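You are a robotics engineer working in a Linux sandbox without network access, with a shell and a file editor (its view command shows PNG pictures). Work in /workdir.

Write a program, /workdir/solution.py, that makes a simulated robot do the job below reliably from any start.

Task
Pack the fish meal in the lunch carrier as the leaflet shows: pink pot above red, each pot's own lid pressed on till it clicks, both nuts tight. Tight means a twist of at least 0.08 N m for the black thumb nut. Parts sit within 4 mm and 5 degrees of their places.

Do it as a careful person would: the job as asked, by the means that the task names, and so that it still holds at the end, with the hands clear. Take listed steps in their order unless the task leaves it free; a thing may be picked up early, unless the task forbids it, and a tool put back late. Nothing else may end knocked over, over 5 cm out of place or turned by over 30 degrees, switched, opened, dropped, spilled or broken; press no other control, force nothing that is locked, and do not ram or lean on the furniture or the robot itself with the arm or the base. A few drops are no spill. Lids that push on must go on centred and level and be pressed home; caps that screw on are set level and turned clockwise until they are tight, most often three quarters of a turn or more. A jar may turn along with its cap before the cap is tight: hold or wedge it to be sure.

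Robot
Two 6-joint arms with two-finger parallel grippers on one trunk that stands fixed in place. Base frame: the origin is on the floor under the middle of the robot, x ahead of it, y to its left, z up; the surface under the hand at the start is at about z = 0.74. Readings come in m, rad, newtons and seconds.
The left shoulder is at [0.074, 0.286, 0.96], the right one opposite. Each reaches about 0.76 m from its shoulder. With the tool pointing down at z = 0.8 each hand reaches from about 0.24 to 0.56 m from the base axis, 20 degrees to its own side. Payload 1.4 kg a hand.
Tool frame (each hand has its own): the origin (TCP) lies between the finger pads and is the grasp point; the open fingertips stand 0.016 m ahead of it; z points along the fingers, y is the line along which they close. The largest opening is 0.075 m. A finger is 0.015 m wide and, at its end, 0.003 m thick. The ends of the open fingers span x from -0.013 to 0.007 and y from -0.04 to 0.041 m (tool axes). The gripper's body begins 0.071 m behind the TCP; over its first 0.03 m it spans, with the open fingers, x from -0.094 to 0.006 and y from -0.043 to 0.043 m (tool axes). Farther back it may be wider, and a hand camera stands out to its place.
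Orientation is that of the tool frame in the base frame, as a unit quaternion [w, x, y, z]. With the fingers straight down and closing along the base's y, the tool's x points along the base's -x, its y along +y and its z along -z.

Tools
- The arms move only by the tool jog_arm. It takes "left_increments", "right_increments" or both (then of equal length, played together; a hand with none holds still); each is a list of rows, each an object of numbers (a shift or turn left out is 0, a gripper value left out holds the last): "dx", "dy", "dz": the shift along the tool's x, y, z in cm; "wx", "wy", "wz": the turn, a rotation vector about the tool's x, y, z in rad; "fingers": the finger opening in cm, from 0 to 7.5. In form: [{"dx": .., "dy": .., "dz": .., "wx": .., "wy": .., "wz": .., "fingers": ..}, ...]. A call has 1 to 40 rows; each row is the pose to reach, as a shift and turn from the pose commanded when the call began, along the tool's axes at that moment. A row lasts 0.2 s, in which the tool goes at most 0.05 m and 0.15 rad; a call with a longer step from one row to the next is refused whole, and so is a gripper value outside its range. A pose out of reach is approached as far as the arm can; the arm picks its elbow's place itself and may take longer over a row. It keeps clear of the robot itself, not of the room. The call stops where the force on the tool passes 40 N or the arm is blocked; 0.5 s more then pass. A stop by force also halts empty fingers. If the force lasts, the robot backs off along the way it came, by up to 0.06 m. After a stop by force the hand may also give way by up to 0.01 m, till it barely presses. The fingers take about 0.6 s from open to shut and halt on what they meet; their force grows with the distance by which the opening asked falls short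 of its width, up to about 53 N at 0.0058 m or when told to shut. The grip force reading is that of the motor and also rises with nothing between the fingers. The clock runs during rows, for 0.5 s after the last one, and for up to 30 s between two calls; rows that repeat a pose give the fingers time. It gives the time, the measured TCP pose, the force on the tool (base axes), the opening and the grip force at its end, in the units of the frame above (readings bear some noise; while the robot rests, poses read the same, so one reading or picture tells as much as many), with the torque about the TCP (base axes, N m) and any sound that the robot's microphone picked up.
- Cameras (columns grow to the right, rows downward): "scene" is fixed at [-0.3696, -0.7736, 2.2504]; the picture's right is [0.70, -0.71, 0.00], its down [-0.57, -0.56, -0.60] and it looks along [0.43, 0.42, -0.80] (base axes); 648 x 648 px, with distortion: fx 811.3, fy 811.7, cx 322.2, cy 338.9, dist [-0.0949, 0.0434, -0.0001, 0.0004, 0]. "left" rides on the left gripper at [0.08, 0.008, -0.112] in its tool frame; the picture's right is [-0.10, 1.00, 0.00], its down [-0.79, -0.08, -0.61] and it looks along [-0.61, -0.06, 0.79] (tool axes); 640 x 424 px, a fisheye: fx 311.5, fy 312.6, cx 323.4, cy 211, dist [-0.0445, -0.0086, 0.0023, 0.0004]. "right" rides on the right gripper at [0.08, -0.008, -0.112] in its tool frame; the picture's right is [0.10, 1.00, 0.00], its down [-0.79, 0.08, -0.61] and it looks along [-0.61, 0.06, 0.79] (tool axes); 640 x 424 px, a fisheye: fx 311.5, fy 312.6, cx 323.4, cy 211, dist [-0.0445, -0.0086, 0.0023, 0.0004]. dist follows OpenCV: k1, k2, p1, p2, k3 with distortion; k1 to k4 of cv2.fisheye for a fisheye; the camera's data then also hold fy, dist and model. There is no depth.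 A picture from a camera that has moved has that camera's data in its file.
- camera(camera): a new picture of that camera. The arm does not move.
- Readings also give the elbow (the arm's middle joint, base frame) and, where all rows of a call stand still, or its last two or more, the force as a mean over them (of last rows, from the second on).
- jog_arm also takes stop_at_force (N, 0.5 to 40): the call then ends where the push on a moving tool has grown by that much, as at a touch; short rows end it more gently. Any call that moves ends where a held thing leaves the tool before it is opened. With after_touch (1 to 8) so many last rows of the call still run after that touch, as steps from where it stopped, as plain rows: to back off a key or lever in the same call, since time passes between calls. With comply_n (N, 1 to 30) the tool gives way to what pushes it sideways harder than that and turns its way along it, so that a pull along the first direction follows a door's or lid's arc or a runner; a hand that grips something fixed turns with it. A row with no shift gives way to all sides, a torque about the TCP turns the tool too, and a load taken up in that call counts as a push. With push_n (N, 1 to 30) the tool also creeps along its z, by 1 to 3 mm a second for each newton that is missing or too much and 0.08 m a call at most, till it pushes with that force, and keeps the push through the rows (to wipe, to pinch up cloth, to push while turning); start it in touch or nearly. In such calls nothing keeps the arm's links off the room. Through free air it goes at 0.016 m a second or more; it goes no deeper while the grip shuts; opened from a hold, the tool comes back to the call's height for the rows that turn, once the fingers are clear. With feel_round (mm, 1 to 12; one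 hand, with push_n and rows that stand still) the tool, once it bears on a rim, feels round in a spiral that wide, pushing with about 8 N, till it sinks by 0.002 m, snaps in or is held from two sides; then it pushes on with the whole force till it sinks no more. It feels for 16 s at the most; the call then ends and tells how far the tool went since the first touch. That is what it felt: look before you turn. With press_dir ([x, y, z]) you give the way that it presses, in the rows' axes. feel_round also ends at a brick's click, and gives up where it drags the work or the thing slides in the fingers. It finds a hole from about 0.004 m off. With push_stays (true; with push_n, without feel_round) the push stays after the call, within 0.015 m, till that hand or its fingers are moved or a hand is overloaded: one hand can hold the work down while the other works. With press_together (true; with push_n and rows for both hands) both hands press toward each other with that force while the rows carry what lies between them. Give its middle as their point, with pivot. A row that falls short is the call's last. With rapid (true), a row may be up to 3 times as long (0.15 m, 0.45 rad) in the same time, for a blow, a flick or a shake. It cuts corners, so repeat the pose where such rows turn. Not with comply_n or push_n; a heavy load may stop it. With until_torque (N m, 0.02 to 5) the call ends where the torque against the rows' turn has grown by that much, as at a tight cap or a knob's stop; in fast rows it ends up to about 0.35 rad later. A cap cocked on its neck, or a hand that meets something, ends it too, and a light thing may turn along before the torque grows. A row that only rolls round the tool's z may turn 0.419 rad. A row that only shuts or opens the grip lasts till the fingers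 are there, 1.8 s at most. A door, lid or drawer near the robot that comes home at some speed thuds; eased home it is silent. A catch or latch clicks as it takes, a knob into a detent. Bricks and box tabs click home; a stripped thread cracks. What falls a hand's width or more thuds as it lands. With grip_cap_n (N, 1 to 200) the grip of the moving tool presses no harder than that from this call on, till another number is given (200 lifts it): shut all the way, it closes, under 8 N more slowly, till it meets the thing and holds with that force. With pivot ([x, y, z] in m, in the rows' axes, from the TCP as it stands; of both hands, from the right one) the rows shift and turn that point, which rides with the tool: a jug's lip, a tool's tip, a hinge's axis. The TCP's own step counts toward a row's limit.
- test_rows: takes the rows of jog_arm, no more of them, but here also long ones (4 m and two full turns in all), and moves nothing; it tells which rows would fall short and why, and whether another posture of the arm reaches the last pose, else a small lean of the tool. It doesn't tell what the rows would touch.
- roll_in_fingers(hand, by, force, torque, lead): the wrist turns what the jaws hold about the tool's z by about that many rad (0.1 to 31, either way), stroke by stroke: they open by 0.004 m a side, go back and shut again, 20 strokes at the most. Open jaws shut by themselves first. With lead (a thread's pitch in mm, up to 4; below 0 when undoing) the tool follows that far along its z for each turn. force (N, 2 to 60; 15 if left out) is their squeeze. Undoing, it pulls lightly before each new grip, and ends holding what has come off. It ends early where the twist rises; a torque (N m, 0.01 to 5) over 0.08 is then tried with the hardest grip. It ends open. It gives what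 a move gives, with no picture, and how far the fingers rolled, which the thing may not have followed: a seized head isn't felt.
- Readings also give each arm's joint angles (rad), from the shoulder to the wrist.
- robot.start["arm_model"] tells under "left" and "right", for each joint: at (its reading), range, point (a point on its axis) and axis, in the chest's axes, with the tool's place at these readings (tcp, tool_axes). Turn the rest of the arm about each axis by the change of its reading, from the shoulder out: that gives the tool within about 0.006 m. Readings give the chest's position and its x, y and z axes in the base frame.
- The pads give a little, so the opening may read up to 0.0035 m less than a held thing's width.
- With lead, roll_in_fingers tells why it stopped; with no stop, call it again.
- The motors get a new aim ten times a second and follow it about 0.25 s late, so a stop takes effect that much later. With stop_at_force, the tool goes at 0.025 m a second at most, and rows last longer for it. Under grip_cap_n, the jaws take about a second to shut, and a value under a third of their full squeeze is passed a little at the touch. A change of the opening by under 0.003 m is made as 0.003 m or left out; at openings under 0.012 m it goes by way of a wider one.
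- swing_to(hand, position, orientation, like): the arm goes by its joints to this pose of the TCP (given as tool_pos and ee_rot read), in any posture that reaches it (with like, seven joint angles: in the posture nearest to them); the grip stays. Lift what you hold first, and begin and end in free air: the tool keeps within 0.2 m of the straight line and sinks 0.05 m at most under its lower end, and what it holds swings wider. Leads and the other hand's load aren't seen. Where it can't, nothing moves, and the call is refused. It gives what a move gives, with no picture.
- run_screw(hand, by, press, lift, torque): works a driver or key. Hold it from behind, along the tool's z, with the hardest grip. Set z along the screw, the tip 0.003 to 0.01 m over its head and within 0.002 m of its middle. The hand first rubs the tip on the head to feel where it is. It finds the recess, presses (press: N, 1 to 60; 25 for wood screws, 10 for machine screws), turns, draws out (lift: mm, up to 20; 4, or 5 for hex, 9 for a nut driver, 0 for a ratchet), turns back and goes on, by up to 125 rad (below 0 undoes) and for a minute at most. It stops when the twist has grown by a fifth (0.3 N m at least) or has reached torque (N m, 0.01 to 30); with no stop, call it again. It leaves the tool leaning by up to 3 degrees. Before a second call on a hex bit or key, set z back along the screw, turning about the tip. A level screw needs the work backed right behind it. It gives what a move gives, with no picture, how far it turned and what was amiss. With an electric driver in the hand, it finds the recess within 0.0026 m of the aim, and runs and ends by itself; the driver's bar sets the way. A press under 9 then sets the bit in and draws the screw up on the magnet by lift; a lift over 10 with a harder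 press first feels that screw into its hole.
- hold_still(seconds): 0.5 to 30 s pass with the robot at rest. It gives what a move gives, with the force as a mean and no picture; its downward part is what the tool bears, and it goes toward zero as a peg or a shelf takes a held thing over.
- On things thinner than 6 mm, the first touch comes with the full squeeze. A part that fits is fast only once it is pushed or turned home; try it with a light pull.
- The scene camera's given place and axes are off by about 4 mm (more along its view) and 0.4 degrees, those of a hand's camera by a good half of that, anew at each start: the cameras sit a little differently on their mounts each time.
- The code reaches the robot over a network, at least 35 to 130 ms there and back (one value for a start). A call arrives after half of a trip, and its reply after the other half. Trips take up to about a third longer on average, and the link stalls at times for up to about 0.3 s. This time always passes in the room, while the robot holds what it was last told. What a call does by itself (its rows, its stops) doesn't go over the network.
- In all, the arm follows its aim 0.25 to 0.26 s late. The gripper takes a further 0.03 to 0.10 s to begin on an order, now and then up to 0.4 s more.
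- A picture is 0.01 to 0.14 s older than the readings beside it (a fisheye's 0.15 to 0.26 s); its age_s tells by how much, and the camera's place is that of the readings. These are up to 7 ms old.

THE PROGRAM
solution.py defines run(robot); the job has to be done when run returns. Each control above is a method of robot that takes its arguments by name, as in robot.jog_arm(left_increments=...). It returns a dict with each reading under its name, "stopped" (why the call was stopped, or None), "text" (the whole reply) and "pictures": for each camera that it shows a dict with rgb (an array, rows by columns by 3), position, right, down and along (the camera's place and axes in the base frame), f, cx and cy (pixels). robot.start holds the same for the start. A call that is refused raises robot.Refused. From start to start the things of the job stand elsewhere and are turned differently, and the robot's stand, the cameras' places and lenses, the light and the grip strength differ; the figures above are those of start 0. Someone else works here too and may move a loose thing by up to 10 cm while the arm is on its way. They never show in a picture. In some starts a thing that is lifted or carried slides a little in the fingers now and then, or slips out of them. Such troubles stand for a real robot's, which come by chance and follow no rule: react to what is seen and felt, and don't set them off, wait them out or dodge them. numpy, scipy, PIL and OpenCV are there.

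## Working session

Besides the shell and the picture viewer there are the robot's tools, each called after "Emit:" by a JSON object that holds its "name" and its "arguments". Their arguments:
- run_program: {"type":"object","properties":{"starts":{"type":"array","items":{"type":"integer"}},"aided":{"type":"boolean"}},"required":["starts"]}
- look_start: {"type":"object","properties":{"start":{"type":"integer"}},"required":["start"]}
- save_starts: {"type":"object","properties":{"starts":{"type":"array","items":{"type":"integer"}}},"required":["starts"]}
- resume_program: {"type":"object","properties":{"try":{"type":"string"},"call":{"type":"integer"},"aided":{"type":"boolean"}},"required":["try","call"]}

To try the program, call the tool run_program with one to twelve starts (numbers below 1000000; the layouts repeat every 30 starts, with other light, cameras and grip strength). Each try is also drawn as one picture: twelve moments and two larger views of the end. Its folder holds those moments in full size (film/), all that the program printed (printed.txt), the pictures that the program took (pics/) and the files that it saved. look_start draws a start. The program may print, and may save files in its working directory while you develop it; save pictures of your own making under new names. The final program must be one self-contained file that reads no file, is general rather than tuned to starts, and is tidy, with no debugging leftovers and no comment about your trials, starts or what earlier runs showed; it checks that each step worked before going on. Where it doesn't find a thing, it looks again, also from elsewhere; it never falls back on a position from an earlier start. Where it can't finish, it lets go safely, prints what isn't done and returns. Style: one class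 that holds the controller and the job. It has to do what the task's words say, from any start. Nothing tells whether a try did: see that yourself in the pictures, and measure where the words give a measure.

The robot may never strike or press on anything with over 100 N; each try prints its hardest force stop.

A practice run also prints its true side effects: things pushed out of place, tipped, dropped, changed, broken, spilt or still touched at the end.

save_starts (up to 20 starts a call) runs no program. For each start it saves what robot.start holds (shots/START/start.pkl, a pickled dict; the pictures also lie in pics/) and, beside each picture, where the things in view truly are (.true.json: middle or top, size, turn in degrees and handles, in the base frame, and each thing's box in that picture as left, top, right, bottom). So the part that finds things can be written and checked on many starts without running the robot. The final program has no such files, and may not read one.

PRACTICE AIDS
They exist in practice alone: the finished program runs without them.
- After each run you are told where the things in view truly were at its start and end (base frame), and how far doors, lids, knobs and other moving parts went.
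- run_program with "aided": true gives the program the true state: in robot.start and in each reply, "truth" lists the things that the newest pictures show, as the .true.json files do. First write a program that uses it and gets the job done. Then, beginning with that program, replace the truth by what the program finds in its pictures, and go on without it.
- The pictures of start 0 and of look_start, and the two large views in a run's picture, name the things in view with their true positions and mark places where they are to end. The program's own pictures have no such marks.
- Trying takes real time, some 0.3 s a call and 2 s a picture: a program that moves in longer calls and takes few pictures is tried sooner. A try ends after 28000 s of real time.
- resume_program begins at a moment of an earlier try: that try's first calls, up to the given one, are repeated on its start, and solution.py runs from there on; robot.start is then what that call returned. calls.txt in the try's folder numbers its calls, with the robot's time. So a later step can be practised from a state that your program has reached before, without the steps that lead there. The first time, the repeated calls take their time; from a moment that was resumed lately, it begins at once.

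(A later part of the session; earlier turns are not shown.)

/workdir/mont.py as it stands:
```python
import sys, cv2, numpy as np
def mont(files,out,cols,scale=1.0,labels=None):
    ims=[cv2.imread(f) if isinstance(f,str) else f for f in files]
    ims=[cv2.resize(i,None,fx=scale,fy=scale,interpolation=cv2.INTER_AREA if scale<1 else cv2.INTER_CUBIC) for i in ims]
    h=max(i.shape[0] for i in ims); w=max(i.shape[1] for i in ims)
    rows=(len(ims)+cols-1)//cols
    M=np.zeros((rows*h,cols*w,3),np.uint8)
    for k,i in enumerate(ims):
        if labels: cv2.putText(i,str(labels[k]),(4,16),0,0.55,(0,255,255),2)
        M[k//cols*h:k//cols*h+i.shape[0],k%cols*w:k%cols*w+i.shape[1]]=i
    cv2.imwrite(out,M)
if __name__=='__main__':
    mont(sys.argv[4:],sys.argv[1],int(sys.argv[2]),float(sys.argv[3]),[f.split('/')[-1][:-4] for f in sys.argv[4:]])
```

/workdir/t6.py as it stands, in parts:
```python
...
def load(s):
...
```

```bash
cd /workdir && sed -n 1,320p parts/f_job.py
```

```text
# ---------------------------------------------------------------- the controller and the job

WORKTOP = (0.17, 0.82, -0.62, 0.62)
# For the left hand, mirrored for the right: x, y, z, and heading, pitch and lean in degrees.
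LOOKOUTS = ((0.32, 0.32, 0.98, 0, 0, 0), (0.29, 0.33, 0.95, -80, 5, 10), (0.42, 0.38, 0.92, -55, 25, 0),
            (0.42, 0.33, 0.93, 5, 18, 0), (0.36, 0.32, 0.89, -20, 38, 0), (0.34, 0.22, 0.98, 65, 8, -12),
            (0.33, 0.13, 1.0, 5, 14, 10), (0.33, 0.15, 0.99, -45, 15, -10))
WATCH = (0.0, 0.24, 0.99, -10, 0, -35)
CARRIER_X, CARRIER_YAW = 0.34, -47 * DEG
FIRST_TIER, HANDLE_LEVEL, LOOSE_NUT, TIGHT_NUT = 0.008, 0.167, 0.178, 0.1715
SEEN = 0.3
ATTEMPTS = 7


def lookout(arm, row):
    x, y, z, heading, pitch, lean = row
    side = SIDE[arm.hand]
    return shift(x, side * y, z) @ pointing(side * heading * DEG, pitch * DEG, side * lean * DEG)


class LunchPacker:
    """Drives both arms and packs the carrier. A step that goes wrong raises RuntimeError and is tried again."""

    def __init__(self, robot):
        self.robot = robot
        self.troubles = (RuntimeError, robot.Refused)
        self.arms = {hand: SimpleNamespace(hand=hand, fix=np.zeros(15), mount=camera_mount(hand), trim=np.zeros(6),
                                           load=(0.0, PAD), held=None) for hand in SIDE}
        self.things, self.stack, self.trays, self.clicked = [], [], [], False
        self.undone = [f"{colour} {kind}" if colour else kind for kind, colour in PARTS]
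        self.note(robot.start)

    # -------- the arms

    def note(self, reading):
        for hand, arm in self.arms.items():
            axes = Rotation.from_quat(np.roll(reading[f"{hand}_ee_rot"], -1)).as_matrix()
            q = backward(hand, pose_of(reading[f"{hand}_tool_pos"], axes))
            arm.q = np.delete(reading[f"{hand}_joint angles"], 2) if q is None else q
            arm.width = reading[f"{hand}_gripper_width"]

    def call(self, control, **arguments):
        reply = getattr(self.robot, control)(**arguments)
        self.clicked |= any(sound in reply["text"] for sound in ("snap", "click"))
        if "left_tool_pos" in reply:
            self.note(reply)
        return reply

    def other(self, arm):
        return self.arms["left" if arm.hand == "right" else "right"]

    def tool(self, arm):
        return placed(arm, arm.q)

    def take_over(self, arm):
        """Commands the pose that the arm is in, so that later rows start from a known command."""
        arm.sent, arm.aim, arm.trim = arm.q, self.tool(arm), np.zeros(6)
        pose = forward(arm.hand, arm.sent)[0]
        self.call("swing_to", hand=arm.hand, position=pose[:3, 3].tolist(),
                  orientation=np.roll(Rotation.from_matrix(pose[:3, :3]).as_quat(), 1).tolist())

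    def command(self, arm, pose):
        """The joint command under which the soft joints come to a pose and bear the arm's load there."""
        q = angles_for(arm, pose)
        if q is None:
            raise RuntimeError("a pose is out of reach")
        tool, twists = forward(arm.hand, q)
        force = arm.load[0] * UP
        return q + arm.trim + twists.T @ np.r_[force, np.cross(apply(tool, arm.load[1]), force)] / JOINT_STIFFNESS

    def rows(self, arm, commands, **fingers):
        """Joint commands as the arguments of jog_arm."""
        origin = inverse(forward(arm.hand, arm.sent)[0])
        steps = [origin @ forward(arm.hand, q)[0] for q in commands]
        names = ("dx", "dy", "dz", "wx", "wy", "wz")
        return {f"{arm.hand}_increments": [dict(zip(names, np.r_[100 * step[:3, 3], rotvec(step)].tolist()), **fingers)
                                           for step in steps]}

    def play(self, arm, commands, fingers=None, **options):
        reply = self.call("jog_arm", **self.rows(arm, commands, **fingers or {}), **options)
        arm.sent = commands[-1]
        if reply["stopped"] or "out of reach" in reply["text"]:
            raise RuntimeError(reply["stopped"] or "the arm fell short of a pose")

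    def move(self, arm, *poses, step=0.03):
        """Goes through poses on straight lines."""
        way, commands = [arm.aim], [arm.sent]
        for pose in poses:
            way += between(way[-1], pose, step)
        for q in [self.command(arm, pose) for pose in way[1:]]:
            count = len(between(forward(arm.hand, commands[-1])[0], forward(arm.hand, q)[0], 0.034))
            commands.extend(np.linspace(commands[-1], q, count + 1)[1:])
        arm.aim = way[-1]
        for first in range(1, len(commands), 40):
            self.play(arm, commands[first:first + 40])

    def set_fingers(self, arm, opening, squeeze=200):
        self.play(arm, [arm.sent] * 2, {"fingers": 100 * opening}, grip_cap_n=squeeze)

    def correct(self, arm, pose):
        """Trims the command by part of what the joints lack to a pose."""
        q = angles_for(arm, pose)
        if q is not None:
            arm.trim = np.clip(arm.trim + 0.6 * (q - arm.q), -0.04, 0.04)

    def home_in(self, arm, pose, tolerance=0.6 * MM):
        """Goes to a pose and trims until the readings agree with it. Gives the distance that is left."""
        for remaining in range(6, -1, -1):
            self.move(arm, pose, step=0.015)
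            error = self.tool(arm)[:3, 3] - pose[:3, 3]
            twist = np.linalg.norm(rotvec(self.tool(arm) @ inverse(pose)))
            if not remaining or max(np.linalg.norm(error * (1, 1, 0.5)), twist / 12) < tolerance:
                return np.linalg.norm(error)
            self.correct(arm, pose)

    def steer(self, arm, goal, step):
        """Goes up or down in short moves, keeping to the line. Tells whether nothing held the hand back."""
        for pose in between(arm.aim, goal, step):
            self.move(arm, pose)
            lag = self.tool(arm)[2, 3] - pose[2, 3]
            if lag > 0.011:
                return False
            self.correct(arm, shift(z=lag) @ pose)
        return True

    def route(self, arm, goal, floor=0.80):
        """A way to a pose: up, over everything and down. A load stays as low as it can."""
        points = hand_points(arm.width)[::3]
        if arm.held:
            points = np.r_[points, apply(arm.grasp, foot_points(arm.held))]
        drums = drums_of([thing for thing in self.things if thing is not arm.held])
        height = (min if arm.held else max)(arm.aim[2, 3], goal[2, 3])
        way = [within_reach(arm, pose) for pose in arc(arm, arm.aim, goal, height)]
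        for _ in range(2):
            rises = [max(headroom(apply(pose, points), drums, floor), 0) for pose in way]
            way = [within_reach(arm, shift(z=max(rises[max(i - 1, 0):i + 2])) @ pose) for i, pose in enumerate(way)]
        way[0][2, 3], way[-1][2, 3] = max(way[0][2, 3], arm.aim[2, 3]), max(way[-1][2, 3], goal[2, 3])
        return [way[0], *way, way[-1], goal, goal]

    def travel(self, arm, goal, **limits):
        self.move(arm, *self.route(arm, goal, **limits))

    def reachable(self, arm, pose):
        """Asks the robot whether the arm gets to a pose past the trunk and the other arm."""
        try:
            way = self.route(arm, pose)
            commands = [self.command(arm, step) for step in way[::len(way) // 20 + 1] + [pose]]
            return "every row is in reach" in self.call("test_rows", **self.rows(arm, commands))["text"]
        except self.troubles:
            return False

    def stand_by(self, arm):
        """Takes a hand out of the other's way, to where its camera watches the carrier."""
        pose = lookout(arm, LOOKOUTS[0])
        if self.stack:
            pose = within_reach(arm, shift(*self.stack[0].pose[:2, 3]) @ lookout(arm, WATCH))
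        if np.linalg.norm(pose - arm.aim) > 0.02:
            arm.trim = np.zeros(6)
            self.travel(arm, pose)
            self.set_fingers(arm, 0.014)

    # -------- the eyes

    def shoot(self, arm):
        picture = self.call("camera", camera=arm.hand)["pictures"][arm.hand]
        return picture, arm.q, [(self.tool(each), each.width) for each in self.arms.values()]

    def view(self, arm, shot=None):
        picture, q, hands = shot or self.shoot(arm)
        view = new_view(picture, camera_pose(arm, q), hands)
        view.arm, view.q, view.play = arm, q, np.zeros(6)
        return view

    def survey(self, arm, variant=0):
        """Pictures of this hand's half of the table from all round; each variant looks from elsewhere."""
        shots = []
        self.travel(arm, lookout(arm, LOOKOUTS[0]))
        self.set_fingers(arm, 0.075)
        for row in LOOKOUTS:
            pose = lookout(arm, np.add(row, np.multiply(variant % 3, (0.01, 0.03, 0, 8, 0, 0))))
            self.travel(arm, within_reach(arm, pose))
            shots.append(self.shoot(arm))
        return shots

    def explore(self):
        """Calibrates both arms on their own pictures and finds the trays and all parts."""
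        arms, views = list(self.arms.values()), []
        for arm in arms:
            self.take_over(arm)
            self.stand_by(arm)
        for arm in arms:
            shots = self.survey(arm)
            arm.mount = mount_from_fingers(arm.hand, [shot[0] for shot in shots], arm.width)
            views += [self.view(arm, shot) for shot in shots]
            self.travel(arm, lookout(arm, LOOKOUTS[0]))
        pairs = matched_rays(views)
        calibrate(arms, views, [], pairs, np.maximum(0.04 * 0.7 ** np.arange(14), 0.0012))
        things, self.trays = detect(PARTS, views, WORKTOP, []), find_trays(views)
        if len(things) < len(PARTS) / 2:
            raise RuntimeError("the parts are not to be seen")
        offset = np.median([thing.pose[2, 3] - self.floor_at(thing.pose) for thing in things])
        for arm in arms:
            arm.fix[8] -= offset
        for view in views:
            view.pose = shift(z=-offset) @ view.pose
        for thing in things:
            thing.pose = upright([*thing.pose[:2, 3], self.floor_at(thing.pose)], yaw_of(thing.pose))
        calibrate(arms, views, things, pairs, [0.0012] * 5)
        for arm in arms:
            arm.aim = placed(arm, arm.sent)
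        self.things, self.trays = things, find_trays(views)

    def floor_at(self, pose):
        return TRAY if depth_in(self.trays, pose) > 0 else TABLE

    def loose(self):
        return [thing for thing in self.things if not thing.seat]

    def restack(self):
        """Sets the packed parts back where their seats have them."""
        frame = self.stack[0]
        frame.pose = upright(frame.pose[:3, 3], yaw_of(frame.pose))
        for thing in self.stack[1:]:
            thing.pose = thing.seat.base.pose @ thing.seat.offset

    def look(self, arm, target=None):
        """Measures a target, what stands with it and what the hand holds. Tells how well the target shows."""
        views, group, held = [self.view(arm)], [], arm.held
        if target and self.stack and apart(target.pose, self.stack[0].pose) < 0.085:
            views.append(self.view(self.other(arm)))
            self.restack()
            group = self.stack + [target] * (not target.seat)
        elif target:
            near = sorted(self.loose(), key=lambda thing: apart(thing.pose, target.pose))[:4]
            group = [t for t in near if t is not held and apart(t.pose, target.pose) < 0.13]
        if held:
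            if held.shape.round:
                arm.grasp[:3, :3] = arm.grip[:3, :3].T
            held.pose = self.tool(arm) @ arm.grasp
        scenery = [thing for thing in self.things if thing not in group and thing is not held]
        locate(views, group, target, held, self.tool(arm), scenery)
        if held:
            arm.grasp = inverse(self.tool(arm)) @ held.pose
        return support(target or held, views, self.things)

    def confirm(self, arm, target):
        if self.look(arm, target) < SEEN:
            (self.stack[0] if target.seat else target).lost = True
            raise RuntimeError(f"the {target.name} is not where it was")

    def find_again(self, arm, variant):
        """Surveys one half of the table anew and finds what has moved or has not been seen yet."""
        views = [self.view(arm, shot) for shot in self.survey(arm, variant)]
        if self.stack and self.stack[0].lost:
            self.find_carrier(views)
        for thing in self.loose():
            if not thing.lost and thing.pose[1, 3] * SIDE[arm.hand] > 0:
                near, others = nearest_views(views, thing.pose, 5), [t for t in self.things if t is not thing]
                refine([thing], near, others, spread(2, 2, 0.3, 1.5))
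                thing.lost = support(thing, near, self.things) < SEEN
        known, wanted = [thing for thing in self.things if thing.seat or not thing.lost], list(PARTS)
        for thing in known:
            wanted.remove((thing.kind, thing.colour))
        for found in detect(wanted, views, WORKTOP, known):
            thing = next((t for t in self.loose() if t.lost and t.name == found.name), None)
            if thing:
                thing.pose, thing.lost = found.pose, False
            else:
                self.things.append(found)

    def find_carrier(self, views):
        frame = self.stack[0]
        top = [thing for thing in self.stack if thing.shape.radius > 0.05][-1]
        (x, y), yaw, guesses = frame.pose[:2, 3], yaw_of(frame.pose), []
        for pose in candidates(top.kind, views, (x - 0.13, x + 0.13, y - 0.13, y + 0.13), top.pose[2, 3])[:4]:
            frame.pose, near = upright([*pose[:2, 3], TABLE]), nearest_views(views, pose, 5)
            turn_to_fit(frame, near)
            frame.pose = upright(frame.pose[:3, 3], yaw + wrap(yaw_of(frame.pose) - yaw, np.pi))
            self.restack()
            refine(self.stack, near, self.loose(), spread(3, 2, 0.3, 2))
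            guesses.append((support(top, near, self.things), frame.pose))
        score, frame.pose = max(guesses, key=lambda guess: guess[0])
        frame.lost = score < SEEN
        self.restack()

    # -------- picking and placing

    def plan(self, arm, thing, seats, obstacles):
        """The best way for a hand to take a part to one of some seats, or None."""
        how, here = HANDLING[thing.kind], upright(thing.pose[:3, 3], yaw_of(thing.pose))
        drums = np.r_[drums_of([t for t in obstacles if t is not thing]), rims_of(self.trays)]
        spins = [turn(2, angle * DEG) for angle in range(0, 360, 10 if thing.shape.round else 180)]
        taking, leaving = hand_points(how.opening), hand_points(how.parting)

        def cost(pose, points, rise):
            ease = min(slack(arm, pose), slack(arm, shift(z=rise) @ pose))
            room = clearance(pose, points, drums) if ease > 0.12 else 0
            if room < MM:
                return np.inf
            return (max(3.5 - 10 * ease, 0) ** 2 + max(3 - room / 0.004, 0) ** 2
                    + 0.3 * angles_for(arm, pose)[5] ** 2)

        options, best = [], np.inf
        for price, grip in sorted(grips_of(thing.kind), key=lambda entry: entry[0]):
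            if price > best + 1:
                break
            takes = [(cost(here @ spin @ grip, taking, 0.03), spin) for spin in spins]
            takes = [take for take in takes if take[0] < np.inf]
            if not takes:
                continue
            leaves = [(cost(seat_pose(seat) @ spin @ grip, leaving, max(seat.mouth - how.entry, 0) + how.hover),
                       spin, seat) for seat in seats for spin in spins]
            rest, end, seat = min(leaves, key=lambda leave: leave[0])
            for first, spin in takes * bool(rest < np.inf):
                best = min(best, price + first + rest)
                options.append(SimpleNamespace(
                    cost=price + first + rest, hand=arm.hand, grip=spin @ grip, pose=here @ spin @ grip,
                    seat=new_seat(seat.base, seat.offset @ end @ inverse(spin), seat.mouth)))
```

```bash
cd /workdir && sed -n 320,640p parts/f_job.py
```

```text
                    seat=new_seat(seat.base, seat.offset @ end @ inverse(spin), seat.mouth)))
        options.sort(key=lambda option: option.cost)
        return next((option for option in options[:25] if self.reachable(arm, option.pose)), None)

    def holds(self, arm, thing):
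        return arm.width > MM and abs(arm.width - HANDLING[thing.kind].width) < 3.5 * MM

    def pick(self, arm, thing, grip):
        how = HANDLING[thing.kind]
        depth = thing.shape.height - how.tips

        def above(height):
            return upright(thing.pose[:3, 3] + height * UP, yaw_of(thing.pose)) @ grip

        arm.trim = np.zeros(6)
        self.travel(arm, within_reach(arm, above(depth + 0.04)))
        self.set_fingers(arm, how.opening)
        self.confirm(arm, thing)
        self.home_in(arm, above(depth + 0.008), 1.5 * MM)
        self.confirm(arm, thing)
        if not self.steer(arm, above(0), 0.006) or self.home_in(arm, above(0), MM) > 4 * MM:
            raise RuntimeError(f"the fingers don't get down round the {thing.name}")
        self.confirm(arm, thing)
        self.set_fingers(arm, 0, how.squeeze)
        if not self.holds(arm, thing):
            raise RuntimeError(f"the fingers missed the {thing.name}")
        arm.held, arm.grip, arm.grasp = thing, grip, inverse(self.tool(arm)) @ thing.pose
        arm.origin = new_seat(None, upright(thing.pose[:3, 3], yaw_of(thing.pose)))
        arm.load = thing.shape.weight, arm.grasp[:3, 3]
        self.move(arm, shift(z=0.02) @ arm.aim, shift(z=0.02) @ arm.aim, step=0.008)
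        if not self.holds(arm, thing) or self.look(arm) < SEEN:
            raise RuntimeError(f"the {thing.name} is not in the fingers as it should be")

    def over(self, arm, seat, height):
        """The tool's pose that has the held part at a height over its seat."""
        return shift(z=height) @ seat_pose(seat) @ inverse(arm.grasp)

    def set_down(self, arm, seat):
        floor = TRAY + 0.014 if arm.held.kind == "frame" else 0.80
        self.travel(arm, self.over(arm, seat, 0.02), floor=floor)
        self.look(arm)
        self.home_in(arm, self.over(arm, seat, 0.01), 1.5 * MM)
        self.steer(arm, self.over(arm, seat, -0.009), 0.004)
        thing = self.let_go(arm)
        thing.pose = upright([*thing.pose[:2, 3], seat.offset[2, 3]], yaw_of(thing.pose))
        self.confirm(arm, thing)

    def insert(self, arm, seat):
        """Lines the held part up over its seat by sight, lowers it and sees that it went in."""
        thing, how = arm.held, HANDLING[arm.held.kind]
        entry = seat.mouth - how.entry
        self.travel(arm, self.over(arm, seat, entry + how.hover))
        self.confirm(arm, seat.base)
        for _ in range(4):
            for gap in (0.012, 0.007, 0.004, 0.004, 0.004, 0.004):
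                self.home_in(arm, self.over(arm, seat, entry + gap), max(0.5 * MM, gap / 10))
                self.confirm(arm, seat.base)
                if gap < 0.005 and side_miss(thing, seat) < 0.6 * MM:
                    break
            down = shift(z=-height_over(thing, seat) - 0.009) @ self.over(arm, seat, height_over(thing, seat))
            if self.steer(arm, shift(z=entry + 0.002) @ down, 0.002):
                self.steer(arm, down, 0.008 if entry > 0.03 else 0.003)
            self.confirm(arm, seat.base)
            if seated(thing, seat):
                return
            self.steer(arm, self.over(arm, seat, entry + 0.014), 0.01)
            self.confirm(arm, seat.base)
        raise RuntimeError(f"the {thing.name} does not go in")

    def let_go(self, arm):
        """Stops bearing on a part that stands by itself, opens the fingers and lifts them clear of it."""
        thing, how = arm.held, HANDLING[arm.held.kind]
        arm.load = 0.0, PAD
        self.move(arm, shift(z=MM) @ self.tool(arm))
        thing.pose, arm.held = self.tool(arm) @ arm.grasp, None
        self.set_fingers(arm, how.parting)
        self.steer(arm, shift(z=thing.shape.height - how.tips + 0.02) @ arm.aim, 0.008)
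        return thing

    def free_seats(self, arm, thing):
        """Flat, empty places within easy reach."""
        spots, others = [], [other for other in self.things if other is not thing]
        for x, y in product(np.arange(0.32, 0.5, 0.015), SIDE[arm.hand] * np.arange(0.04, 0.55, 0.015)):
            pose = upright((x, y, self.floor_at(shift(x, y))), yaw_of(thing.pose))
            depth, reach = depth_in(self.trays, pose), apart(pose, pose_of(shoulder(arm.hand)))
            if depth > -0.08 and abs(depth) > thing.shape.radius + 0.02 and reach < 0.48:
                room = min(room_between(new_thing(thing.kind, pose), other) for other in others)
                if room > 0.015:
                    spots.append((apart(pose, thing.pose) / 10 - min(room, 0.04), pose))
        return [new_seat(None, pose) for _, pose in sorted(spots, key=lambda spot: spot[0])[:12:2]]

    def make_room(self, arm, thing):
        """Moves a part that no grip takes straight to its seat to a better place, or first what stands in the way."""
        seats = self.free_seats(arm, thing)
        plan = seats and self.plan(arm, thing, seats, self.things)
        if seats and not plan:
            plan = self.plan(arm, thing, seats, self.stack)
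            if plan:
                points = hand_points(HANDLING[thing.kind].opening)
                thing = min((other for other in self.loose() if other is not thing),
                            key=lambda other: clearance(plan.pose, points, drums_of([other])))
                seats = self.free_seats(arm, thing)
                plan = seats and self.plan(arm, thing, seats, self.things)
        if not plan:
            raise RuntimeError(f"no grip reaches the {thing.name}")
        self.pick(arm, thing, plan.grip)
        self.set_down(arm, plan.seat)

    def recover(self, arm):
        """Frees a hand after a step went wrong: it puts back what it holds, or opens and rises."""
        thing = arm.held
        self.take_over(arm)
        if thing and self.holds(arm, thing):
            self.set_down(arm, arm.origin)
            return
        if thing:
            thing.lost = True
        arm.held, arm.load = None, (0.0, PAD)
        self.set_fingers(arm, min(arm.width + 0.008, 0.075))
        self.move(arm, within_reach(arm, shift(z=0.04) @ arm.aim), step=0.015)

    def persist(self, step, *arguments):
        """Repeats a step until it gives a result."""
        for attempt in range(ATTEMPTS):
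            try:
                result = step(attempt, *arguments)
                if result:
                    return result
            except self.troubles as trouble:
                print(f"Trying again: {trouble}")
                self.free_hand()
        raise RuntimeError("a step keeps going wrong")

    def free_hand(self):
        for _ in range(3):
            try:
                return self.recover(self.active)
            except self.troubles as trouble:
                print(f"While freeing the {self.active.hand} hand: {trouble}")
        raise RuntimeError(f"the {self.active.hand} hand can't be freed")

    def use(self, hand):
        """Gives the work to one hand while the other stands by."""
        arm = self.arms[hand]
        self.active = self.other(arm)
        self.stand_by(self.active)
        self.active = arm
        return arm

    def part(self, kind, colour, hand, attempt):
        """The loose part of this sort that is nearest to the hand's shoulder, looked for again if need be."""
        def choice():
            matching = [t for t in self.loose() if (t.kind, t.colour) == (kind, colour)]
            return min(matching, key=lambda t: apart(t.pose, pose_of(shoulder(hand))), default=None)

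        for side in sorted(SIDE, key=lambda side: side != hand) + [None]:
            if choice() and not any(thing.lost for thing in self.stack + [choice()]):
                return choice()
            if side:
                self.find_again(self.use(side), attempt)
        raise RuntimeError(f"the {kind} or the carrier is not to be found")

    # -------- the steps

    def stand_frame(self, attempt):
        """Stands the frame between the trays, where both hands reach over its rods."""
        frame = self.part("frame", None, "left", attempt)
        others = [thing for thing in self.things if thing is not frame]

        def crowding(spot):
            room = min(room_between(new_thing("frame", spot), other) for other in others)
            return (10 * max(depth_in(self.trays, spot) + 0.09, 0.025 - room, 0)
                    + apart(spot, shift(CARRIER_X)))

        spot = min((upright((CARRIER_X + x, y, TABLE), CARRIER_YAW)
                    for x, y in product((0, 0.02, 0.04), np.arange(-12, 13) * 0.01)), key=crowding)
        if apart(frame.pose, spot) < 0.02 and abs(wrap(yaw_of(frame.pose) - CARRIER_YAW, np.pi)) < 10 * DEG:
            frame.seat = new_seat(None, frame.pose)
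            self.stack.append(frame)
            return frame
        plans = [self.plan(arm, frame, [new_seat(None, spot)], self.things) for arm in self.arms.values()]
        if not any(plans):
            raise RuntimeError("no grip reaches the frame")
        plan = min(filter(None, plans), key=lambda plan: plan.cost)
        arm = self.use(plan.hand)
        self.pick(arm, frame, plan.grip)
        self.set_down(arm, plan.seat)
        return None

    def fit_part(self, attempt, kind, colour, seat):
        hand = HANDLING[kind].hand
        thing = self.part(kind, colour, hand, attempt)
        arm = self.use(hand)
        plan = self.plan(arm, thing, [seat], self.things)
        if not plan:
            self.make_room(arm, thing)
            return None
        self.pick(arm, thing, plan.grip)
        self.insert(arm, plan.seat)
        self.let_go(arm)
        self.confirm(arm, thing)
        if not seated(thing, plan.seat):
            raise RuntimeError(f"the {thing.name} does not sit in its place")
        thing.seat = plan.seat
        self.stack.append(thing)
        return thing

    def press_lid(self, attempt, lid):
        """Presses on a lid's middle with the shut fingertips, ever harder, until it clicks."""
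        arm = self.use("right")
        axes = (upright(UP, yaw_of(lid.pose)) @ arm.grip)[:3, :3]

        def over(gap):
            return pose_of(lid.pose[:3, 3] + (lid.shape.height + gap) * UP, axes) @ pose_of(-TIPS)

        self.move(arm, over(0.02))
        self.set_fingers(arm, 0)
        self.confirm(arm, lid)
        self.home_in(arm, over(0.004))
        self.steer(arm, over(-0.005), 0.003)
        self.clicked = False
        for force in range(4, 35, 3):
            arm.load = -force, TIPS
            self.move(arm, arm.aim, arm.aim)
            if self.clicked:
                break
        arm.load = 0.0, PAD
        self.move(arm, over(0), over(0.02), step=0.01)
        return self.clicked

    def tighten_nut(self, attempt, nut):
        """Turns a nut down its rod, a third of a turn at a time, until it holds the wrist back."""
        arm, how = self.use("right"), HANDLING["nut"]
        sweep, lags = np.linspace(60, -60, 21) * DEG, []

        def at(angle, height=0.0):
            place = nut.pose[:3, 3] + height * UP
            return upright(place, azimuth_of(arm, nut.pose) + angle) @ grip_at(how.tips, how.pitch)

        self.travel(arm, at(sweep[0], 0.03))
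        self.set_fingers(arm, how.parting)
        self.confirm(arm, nut)
        self.home_in(arm, at(sweep[0], 0.016), MM)
        self.steer(arm, at(sweep[0]), 0.005)
        for stroke in range(30):
            arm.trim = np.zeros(6)
            if stroke % 3 == 0:
                self.confirm(arm, nut)
            self.move(arm, at(sweep[0]))
            self.set_fingers(arm, 0, 12)
            if not self.holds(arm, nut):
                raise RuntimeError("the fingers missed the nut")
            for angles in np.split(sweep[1:], 4):
                self.move(arm, *[at(angle, -0.002 * (stroke < 3)) for angle in angles])
                lags.append((arm.sent[5] - arm.q[5]) * JOINT_STIFFNESS[5])
                tight = sum(lag > np.median(lags) + 0.09 for lag in lags[-3:]) > 1
                if tight:
                    break
            self.set_fingers(arm, how.parting)
            if tight:
                self.steer(arm, shift(z=0.035) @ arm.aim, 0.008)
                return True
            nut.seat.offset[2, 3] = max(nut.seat.offset[2, 3] - MM / 3, TIGHT_NUT)
            nut.pose[2, 3] = seat_pose(nut.seat)[2, 3]
            self.move(arm, *map(at, sweep[::-1]))
        raise RuntimeError("the nut does not get tight")

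    def add(self, kind, colour, seat, fasten=None):
        thing = self.persist(self.fit_part, kind, colour, seat)
        if fasten:
            self.persist(fasten, thing)
        self.undone.remove(thing.name)
        return thing

    def pack(self):
        """The leaflet's steps, in its order."""
        frame = self.persist(self.stand_frame)
        self.undone.remove("frame")
        self.add("rice tier", None, rod_seat(frame, FIRST_TIER))
        # Each pair of pots is laid out from here, so the second stands over the first: pink over red.
        corner = pose_of(shoulder("right"))
        for level, colours in ((1, ("yellow", "red")), (2, ("green", "pink"))):
            tier = self.add("cup tier", None, rod_seat(frame, FIRST_TIER + level * TIER_STEP))
            rings = [new_seat(tier, shift(0, y, NEST), 0.007) for y in (RING_Y, -RING_Y)]
            rings.sort(key=lambda ring: -apart(seat_pose(ring), corner))
            pots = [self.add("pot", colour, ring) for colour, ring in zip(colours, rings)]
            for pot in pots[::-1]:
                self.add("lid", pot.colour, new_seat(pot, shift(z=0.026), 0.006), self.press_lid)
        self.add("cover", None, new_seat(tier, shift(z=TIER_STEP), NEST))
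        self.add("handle", None, rod_seat(frame, HANDLE_LEVEL))
        for x in (ROD_X, -ROD_X):
            self.add("nut", "black", rod_seat(frame, LOOSE_NUT, x), self.tighten_nut)

    def work(self):
        try:
            self.explore()
            self.pack()
        except self.troubles as trouble:
            print(f"Stopped: {trouble}")
        for arm in self.arms.values():
            try:
                self.travel(arm, lookout(arm, LOOKOUTS[0]))
            except self.troubles as trouble:
                print(f"The {arm.hand} hand stays where it is: {trouble}")
        print(f"Not done: {', '.join(self.undone)}" if self.undone else "The lunch carrier is packed.")


def run(robot):
    LunchPacker(robot).work()
```

```bash
cd /workdir && cat mock.py t10.py dv.py && cat t6.py | head -60
```

```text
"""kinematic mock: checks planner and flow on the true layouts (dev)"""
import sys,time,pickle,vis
from dv import *
import packer as P
class Robot:
    class Refused(Exception): pass
    def __init__(s,start):
        s.start=pickle.load(open(f'shots/{start}/start.pkl','rb')); s.cmd={h:pose_of(s.start[h+'_tool_pos'],Rotation.from_quat(np.roll(s.start[h+'_ee_rot'],-1)).as_matrix()) for h in SIDE}; s.w={h:.075 for h in SIDE}; s.t=0; s.n=0; s.path=[]
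    def rep(s,text=''):
        r={'stopped':None,'text':text}; s.n+=1
        for h in SIDE: r[h+'_tool_pos']=s.cmd[h][:3,3]; r[h+'_ee_rot']=np.roll(Rotation.from_matrix(s.cmd[h][:3,:3]).as_quat(),1); r[h+'_gripper_width']=s.w[h]
        return r
    def swing_to(s,hand,position,orientation): s.cmd[hand]=pose_of(position,Rotation.from_quat(np.roll(orientation,-1)).as_matrix()); return s.rep()
    def test_rows(s,**k):
        assert len(list(k.values())[0])<=40; return {'text':'every row is in reach'}
    def jog_arm(s,grip_cap_n=None,**k):
        (key,rows),=k.items(); h=key.split('_')[0]; assert 0<len(rows)<=40; o=last=s.cmd[h]
        for r in rows:
            p=o@pose_of([r[a]/100 for a in('dx','dy','dz')],Rotation.from_rotvec([r[a] for a in('wx','wy','wz')]).as_matrix())
            assert np.linalg.norm(p[:3,3]-last[:3,3])<.05 and np.linalg.norm(rotvec(p@inverse(last)))<.15,'long row'
            last=p; s.path.append((h,p))
            if 'fingers' in r: s.w[h]=max(r['fingers']/100,s.expect)
        s.cmd[h]=last; s.t+=.2*len(rows)+.6; return s.rep('snap' if s.snap else '')
    expect=0; snap=False
P.JOINT_STIFFNESS[:]=1e9
class M(LunchPacker):
    def explore(s):
        cal,mount,Pv,T=pickle.load(open(f'tmp/S{s.st}.pkl','rb')) if 0 else (0,0,0,0)
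        for a in s.arms.values(): s.take_over(a); s.stand_by(a)
        for a in s.arms.values(): s.survey(a); s.travel(a,lookout(a,LOOKOUTS[0]))
        s.things=[from_truth(t) for t in vis.truth(s.st) if known(t)]
        y=[t for t in s.things if t.kind=='frame'][0].pose[1,3]
        s.trays=TR.get(s.st) or [np.float32([[.24,y+k*.16],[.58,y+k*.16],[.58,y+k*.45],[.24,y+k*.45]]) for k in(1,-1)]
    def shoot(s,arm): return None
    def look(s,arm,target=None):
        s.looks+=1
        if arm.held: arm.held.pose=s.tool(arm)@arm.grasp
        if s.stack: s.restack()
        s.snaps.append((arm.hand,s.tool(arm),arm.width,pickle.dumps([(t.kind,t.pose) for t in s.things]),arm.held and arm.held.kind,target and target.kind,len(s.stack)))
        return 1
    def set_fingers(s,arm,o,squeeze=200):
        s.robot.expect=0
        if o==0 and s.tgt: s.robot.expect=HANDLING[s.tgt.kind].width
        super().set_fingers(arm,o,squeeze)
    def pick(s,arm,thing,grip):
        s.tgt=thing; super().pick(arm,thing,grip); s.tgt=None
    def press_lid(s,a,lid):
        s.robot.snap=True; r=super().press_lid(a,lid); s.robot.snap=False; return r
    def tighten_nut(s,a,nut):
        s.tgt=nut
        try: super().tighten_nut(a,nut)
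        except RuntimeError as e:
            if 'tight' not in str(e): raise
        s.move(s.active,shift(z=.035)@s.active.aim); s.tgt=None; return True
    def insert(s,arm,seat):
        super().insert(arm,seat); s.move(arm,s.over(arm,seat,0))
    def let_go(s,arm):
        if arm.held.kind=='frame' or not s.inserting: s.move(arm,shift(z=.008)@arm.aim)
        return super().let_go(arm)
    inserting=True; tgt=None; looks=0
    def set_down(s,arm,seat):
        s.inserting=False; super().set_down(arm,seat); s.inserting=True
    def plan(s,arm,thing,seats,obs):
        t0=time.time(); p=super().plan(arm,thing,seats,obs); how=HANDLING[thing.kind]
        if p:
            D=np.r_[drums_of([t for t in obs if t is not thing]),rims_of(s.trays)]; g=seat_pose(p.seat)@p.grip; hd=lambda T:np.arctan2(-T[0,1],T[1,1])/DEG
            msg='cost %.1f pitch %3.0f hd %4.0f -> %4.0f  room %.0f %.0f slack %.2f %.2f'%(p.cost,np.arcsin(p.pose[2,0])/-DEG,hd(p.pose),hd(g),clearance(p.pose,hand_points(how.opening),D)*1e3,clearance(g,hand_points(how.parting),D)*1e3,slack(arm,p.pose),slack(arm,g))
        else: msg='none'
        if VERB or (not p and thing.kind!='frame') or (p and p.cost>4): print('  %-11s %5s'%(thing.name,arm.hand),np.round(thing.pose[:2,3],2),'' if seats[0].base or thing.kind=='frame' else 'FETCH',msg,'%.1fs'%(time.time()-t0))
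        return p
    def travel(s,arm,goal,**k):
        n=len(s.robot.path); super().travel(arm,goal,**k); pts=hand_points(arm.width)
        if arm.held: pts=np.r_[pts,apply(arm.grasp,foot_points(arm.held))]
        D=drums_of([t for t in s.things if t is not arm.held]); c=[clearance(p,pts,D) for h,p in s.robot.path[n:]]; sl=min(slack(arm,p) for h,p in s.robot.path[n:]); o=min(np.linalg.norm(p[:3,3]-s.robot.cmd[s.other(arm).hand][:3,3]) for h,p in s.robot.path[n:])
        if min(c)<.005 and s.things or sl<.05 or o<.18: print('   travel',arm.hand,arm.held and arm.held.name,'room %.0f at %d/%d slack %.2f other %.2f'%(min(c)*1e3,np.argmin(c),len(c),sl,o),np.round(goal[:3,3],2))
try: TR=pickle.load(open('tmp/trays.pkl','rb'))
except: TR={}
VERB=len(sys.argv)==2
if __name__=='__main__':
  for st in map(int,sys.argv[1:]):
    t0=time.time(); r=Robot(st); m=M(r); m.st=st; m.snaps=[]; print('start',st); m.work(); print('  calls',r.n,'sim',round(r.t),'looks',m.looks,'cpu',round(time.time()-t0))
    if VERB: pickle.dump(m.snaps,open('tmp/snaps.pkl','wb'))
from dv import *
import glob,sys,vis
from t6 import load
TR={}
for s in (0,1,2,5,6,7,9,11,12,14,15,18):
    cal,mount,P,T=pickle.load(open(f'tmp/S{s}.pkl','rb')); V=[]
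    for (h,p,q,r),pose in zip(load(s),P): V.append(new_view(p,pose,[(pose@inverse(mount[h]),.0752)]))
    TT=[from_truth(t) for t in vis.truth(s) if known(t)]; sh=np.median([t.pose[:3,3]-min(TT,key=lambda u:apart(u.pose,t.pose)).pose[:3,3] for t in T],axis=0)
    tr=[np.float32(t-sh[:2]) for t in find_trays(V)]; TR[s]=tr
    print(s,[(np.round(t.mean(0),3),np.round(np.linalg.norm(t-np.roll(t,1,0),axis=1)[:2],3)) for t in tr],[(t.name,round(t.pose[2,3],3),round(depth_in(tr,t.pose),3)) for t in TT if depth_in(tr,t.pose)<.015 or abs(t.pose[2,3]-.744)>.001])
pickle.dump(TR,open('tmp/trays.pkl','wb'))
"""dev helpers for the vision core"""
import pickle, time
from base import logpics, cal12
from packer import *
from mont import mont
np.set_printoptions(precision=2,suppress=True,linewidth=200)
KIND={'carrier frame':'frame','rice tier':'rice tier','cup tier':'cup tier','round carrier cover':'cover','carrier handle':'handle','black thumb nut':'nut'}
def from_truth(t):
    n=t['name']; k=KIND.get(n) or n.split()[-1]; col=n.split()[0] if k in('pot','lid','nut') else None
    th=new_thing(k,upright([t['centre'][0],t['centre'][1],t['centre'][2]-SHAPES[k].height/2],t['yaw']*DEG),col); th.t=t
    if t['tilt']==0: th.pose[2,3]=t['foot_top_z'][0]
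    return th
def logview(c):
    hands=[(pose_of(*c.tool[h]),c.r[h+'_gripper_width']) for h in SIDE]
    v=new_view(c.d,pose_of(c.p,c.R),hands); v.hand=c.h; v.tools=dict(zip(SIDE,hands)); return v
def overlay(view,things,only=None,s=2,box=None,gam=0.8):
    im=cv2.resize((255*(view.rgb[...,::-1]/255)**gam).astype(np.uint8),None,fx=s,fy=s,interpolation=cv2.INTER_CUBIC); D=drums_of(things)
    for t in (only or things):
        l=outline(t,view,D)
        if l:
            m=edge_match(l,view.edges[0])[0]
            for u,k in zip(l.pixels,m): cv2.circle(im,tuple(np.round(((u+.5)*s-.5)*16).astype(int)),14,(0,255,255) if k>0.35 else (255,0,255),-1,cv2.LINE_AA,4)
    c=cv2.findContours(cv2.resize(view.mask,None,fx=s,fy=s,interpolation=cv2.INTER_NEAREST),cv2.RETR_LIST,cv2.CHAIN_APPROX_NONE)[0]; cv2.drawContours(im,c,-1,(255,128,0))
    return im if box is None else im[int(box[1]*s):int(box[3]*s),int(box[0]*s):int(box[2]*s)].copy()
def known(t): return t['name'] in KIND or t['name'].split()[-1] in('pot','lid')
from dv import *
import glob,json,sys,vis
BOX=(0.17,0.82,-0.62,0.62)
def quat(p,q): return pose_of(p,Rotation.from_quat(np.roll(q,-1)).as_matrix())
def load(s):
    L=pickle.load(open(f'runs/018_start{s}/log.pkl','rb')); F=sorted(glob.glob(f'runs/018_start{s}/pics/*_[lr]*.png'))[2:]; S=[]
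    for n,k,rep in L:
        if 't' in rep: r=rep
        if n=='camera':
            p=dict(rep['pic']); p['rgb']=cv2.imread(F[len(S)])[...,::-1].copy(); h=k['camera']
            tool=pose_of(p['position'],Rotation.from_matrix(np.array([p['right'],p['down'],p['along']]).T).as_matrix())@inverse(camera_mount(h))
            S.append((h,p,backward(h,tool),r))
    return S
def calibrate(V,things,pairs,cal,mount,rounds):
    B=[]
    for h in SIDE:
        M=[]
        for v in V:
            if v.hand==h:
                T,tw=forward(h,v.q+cal[h][:6]); M.append((v,np.c_[tw,np.eye(6)[:,:3],about(T[:3,3])@np.kron(np.eye(2),T[:3,:3])]))
        B.append((np.r_[np.array([.5,.4,.5,3,2.5,3])*DEG,.01,.01,.005,spread(.5,.5,.25,.25)],M))
    B+=[(np.array([.1,.1,.12,.17,.14,.12])*DEG,[(v,forward(v.hand,v.q)[1])]) for v in V]
    for t in things: t.pose=upright([*t.pose[:2,3],TABLE if t.kind=='frame' else TRAY-.0005],yaw_of(t.pose))
    B+=[block(spread(5,1.5,.3,3),t) for t in things]
    A=Adjustment(V,things,B); A.values[:30]=np.r_[cal['left'],cal['right']]; A.values[30:30+6*len(V)]=np.concatenate([v.n for v in V])
    for tol in rounds:
        A.settle(1.5,[epipolar_equations(*p,tol) for p in pairs])
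        for h,s in zip(SIDE,A.slices): cal[h]=A.values[s].copy()
        for v,s in zip(V,A.slices[2:]):
            c=cal[v.hand]; v.n=A.values[s].copy(); v.pose=shift(*c[6:9])@forward(v.hand,v.q+c[:6]+v.n)[0]@screw(c[9:])@mount[v.hand]
def compare(T,s,full=False):
    TT=[from_truth(t) for t in vis.truth(s) if known(t)]; E=[]
    for t in T:
        c=[u for u in TT if u.name==t.name]
        if not c: continue
        u=min(c,key=lambda u:apart(u.pose,t.pose)); E.append((t,u))
    ok=[(t,u) for t,u in E if apart(t.pose,u.pose)<0.03]; bad=[t.name for t,u in E if apart(t.pose,u.pose)>=0.03]
    a=np.array([complex(*t.pose[:2,3]) for t,u in ok]); b=np.array([complex(*u.pose[:2,3]) for t,u in ok]); k=((a-a.mean())*np.conj(b-b.mean())).sum()/(abs(b-b.mean())**2).sum()
    r=abs((a-a.mean())-k/abs(k)*(b-b.mean()))*1e3; dz=np.array([t.pose[2,3]-u.pose[2,3] for t,u in ok])*1e3; dy=[wrap(yaw_of(t.pose)-yaw_of(u.pose)-np.angle(k),np.pi)/DEG for t,u in ok if not t.shape.round]
    print('  n',len(T),'bad',bad,'shift',np.round((a.mean()-b.mean())*1e3,1),'rot %.2f scale %.3f'%(np.angle(k)/DEG,abs(k)),'res %.1f/%.1f'%(r.mean(),r.max()),'dz %.1f %.1f %.1f'%(dz.min(),dz.mean(),dz.max()),'yaw',np.round(dy,1))
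    if full: print('    ',[(t.name,round(float(x),1),round(float(z),1)) for (t,u),x,z in zip(ok,r,dz) if x>2.5 or abs(z-dz.mean())>2.2])
if __name__=='__main__':
  for s in map(int,sys.argv[1:]):
    t0=time.time(); S=load(s); mount={h:mount_from_fingers(h,[p for g,p,q,r in S if g==h],.0752) for h in SIDE}; V=[]
    for h,p,q,r in S:
        T=forward(h,q)[0]; o=("left" if h=="right" else "right"); v=new_view(p,T@mount[h],[(T,.0752),(quat(r[o+'_tool_pos'],r[o+'_ee_rot']),.0752)]); v.hand=h; v.q=q; v.n=np.zeros(6); V.append(v)
    pairs=matched_rays(V); cal={h:np.zeros(15) for h in SIDE}; calibrate(V,[],pairs,cal,mount,[max(.04*.7**i,.0012) for i in range(14)]); t1=time.time()
    detect.found=[]; T=detect(PARTS,V,BOX,[]); t2=time.time()
    print(s,'pairs',sum(len(p[2]) for p in pairs),'t %.0f %.0f'%(t1-t0,t2-t1),'min taken',sorted((round(float(t.score),2),t.name) for t in T)[:2],'best rejected',sorted([(round(float(sc),2),t.name) for sc,t in detect.found if not t.took and all(apart(t.pose,u.pose)>.02 for u in T)])[::-1][:1])
    dz=np.median([t.pose[2,3] for t in T])-TRAY
    for h in SIDE: cal[h][8]-=dz
    for v in V: v.pose=shift(z=-dz)@v.pose
    calibrate(V,T,pairs,cal,mount,[.0012]*5); compare(T,s,True); pickle.dump((cal,mount,[v.pose for v in V],T),open(f'tmp/S{s}.pkl','wb'))
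    TT=[from_truth(t) for t in vis.truth(s) if known(t)]; sh=np.median([t.pose[:3,3]-min(TT,key=lambda u:apart(u.pose,t.pose)).pose[:3,3] for t in T],axis=0)
    for u in TT: u.pose=shift(*sh)@u.pose
    for u in sorted(TT,key=lambda u:u.name):
        if min(apart(u.pose,t.pose) for t in T)>.02: print('  ??',u.name,u.pose[:3,3],[i for i,p in enumerate(candidates(u.kind,V,BOX)) if apart(p,u.pose)<.01],[(sc,t.name) for sc,t in detect.found if apart(t.pose,u.pose)<.02])
    print('  missing',[u.name for u in TT if min(apart(u.pose,t.pose) for t in T)>.02])
    if len(sys.argv)==2: pickle.dump((V,T),open('tmp/VT.pkl','wb'))
```

```bash
cd /workdir && cat > t12.py <<'E'
from dv import *
tops=pickle.load(open('tmp/tops.pkl','rb'))
print(type(tops),len(tops))
it=tops.items() if isinstance(tops,dict) else enumerate(tops)
ims=[]
for s,im in it:
    f=im.astype(np.float32)+8
    g=np.log(f[...,1]/f[...,0]); b=np.log(f[...,1]/f[...,2])
    ims.append(np.uint8(np.clip(128+g*150,0,255)))
    print(s,im.shape,np.round(np.percentile(g,[10,25,50,60,70,80,90,97]),2))
M=np.concatenate([np.concatenate([cv2.resize(i,None,fx=.5,fy=.5,interpolation=cv2.INTER_AREA) for i in ims[k:k+6]],1) for k in (0,6)],0)
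cv2.imwrite('tmp/v.png',M)
E
python t12.py
```

```text
<class 'list'> 12
0 (880, 480, 3) [-0.1  -0.09 -0.08 -0.07 -0.05 -0.04  0.18  0.34]
1 (880, 480, 3) [-0.14 -0.12 -0.1  -0.09 -0.08 -0.06  0.16  0.34]
2 (880, 480, 3) [-0.03 -0.01  0.01  0.01  0.03  0.05  0.32  0.48]
3 (880, 480, 3) [-0.06 -0.04 -0.02 -0.02  0.    0.01  0.24  0.39]
4 (880, 480, 3) [-0.1  -0.08 -0.07 -0.07 -0.06 -0.03  0.24  0.41]
5 (880, 480, 3) [-0.11 -0.1  -0.08 -0.08 -0.06 -0.04  0.21  0.37]
6 (880, 480, 3) [-0.06 -0.04 -0.03 -0.02  0.    0.01  0.25  0.39]
7 (880, 480, 3) [-0.05 -0.04 -0.03 -0.02 -0.01  0.    0.27  0.41]
8 (880, 480, 3) [-0.1  -0.04 -0.02 -0.01  0.01  0.03  0.27  0.4 ]
9 (880, 480, 3) [-0.08 -0.07 -0.05 -0.04 -0.03 -0.02  0.24  0.38]
10 (880, 480, 3) [-0.12 -0.1  -0.09 -0.08 -0.06 -0.05  0.23  0.34]
11 (880, 480, 3) [-0.11 -0.09 -0.08 -0.06 -0.05 -0.04  0.21  0.35]
```

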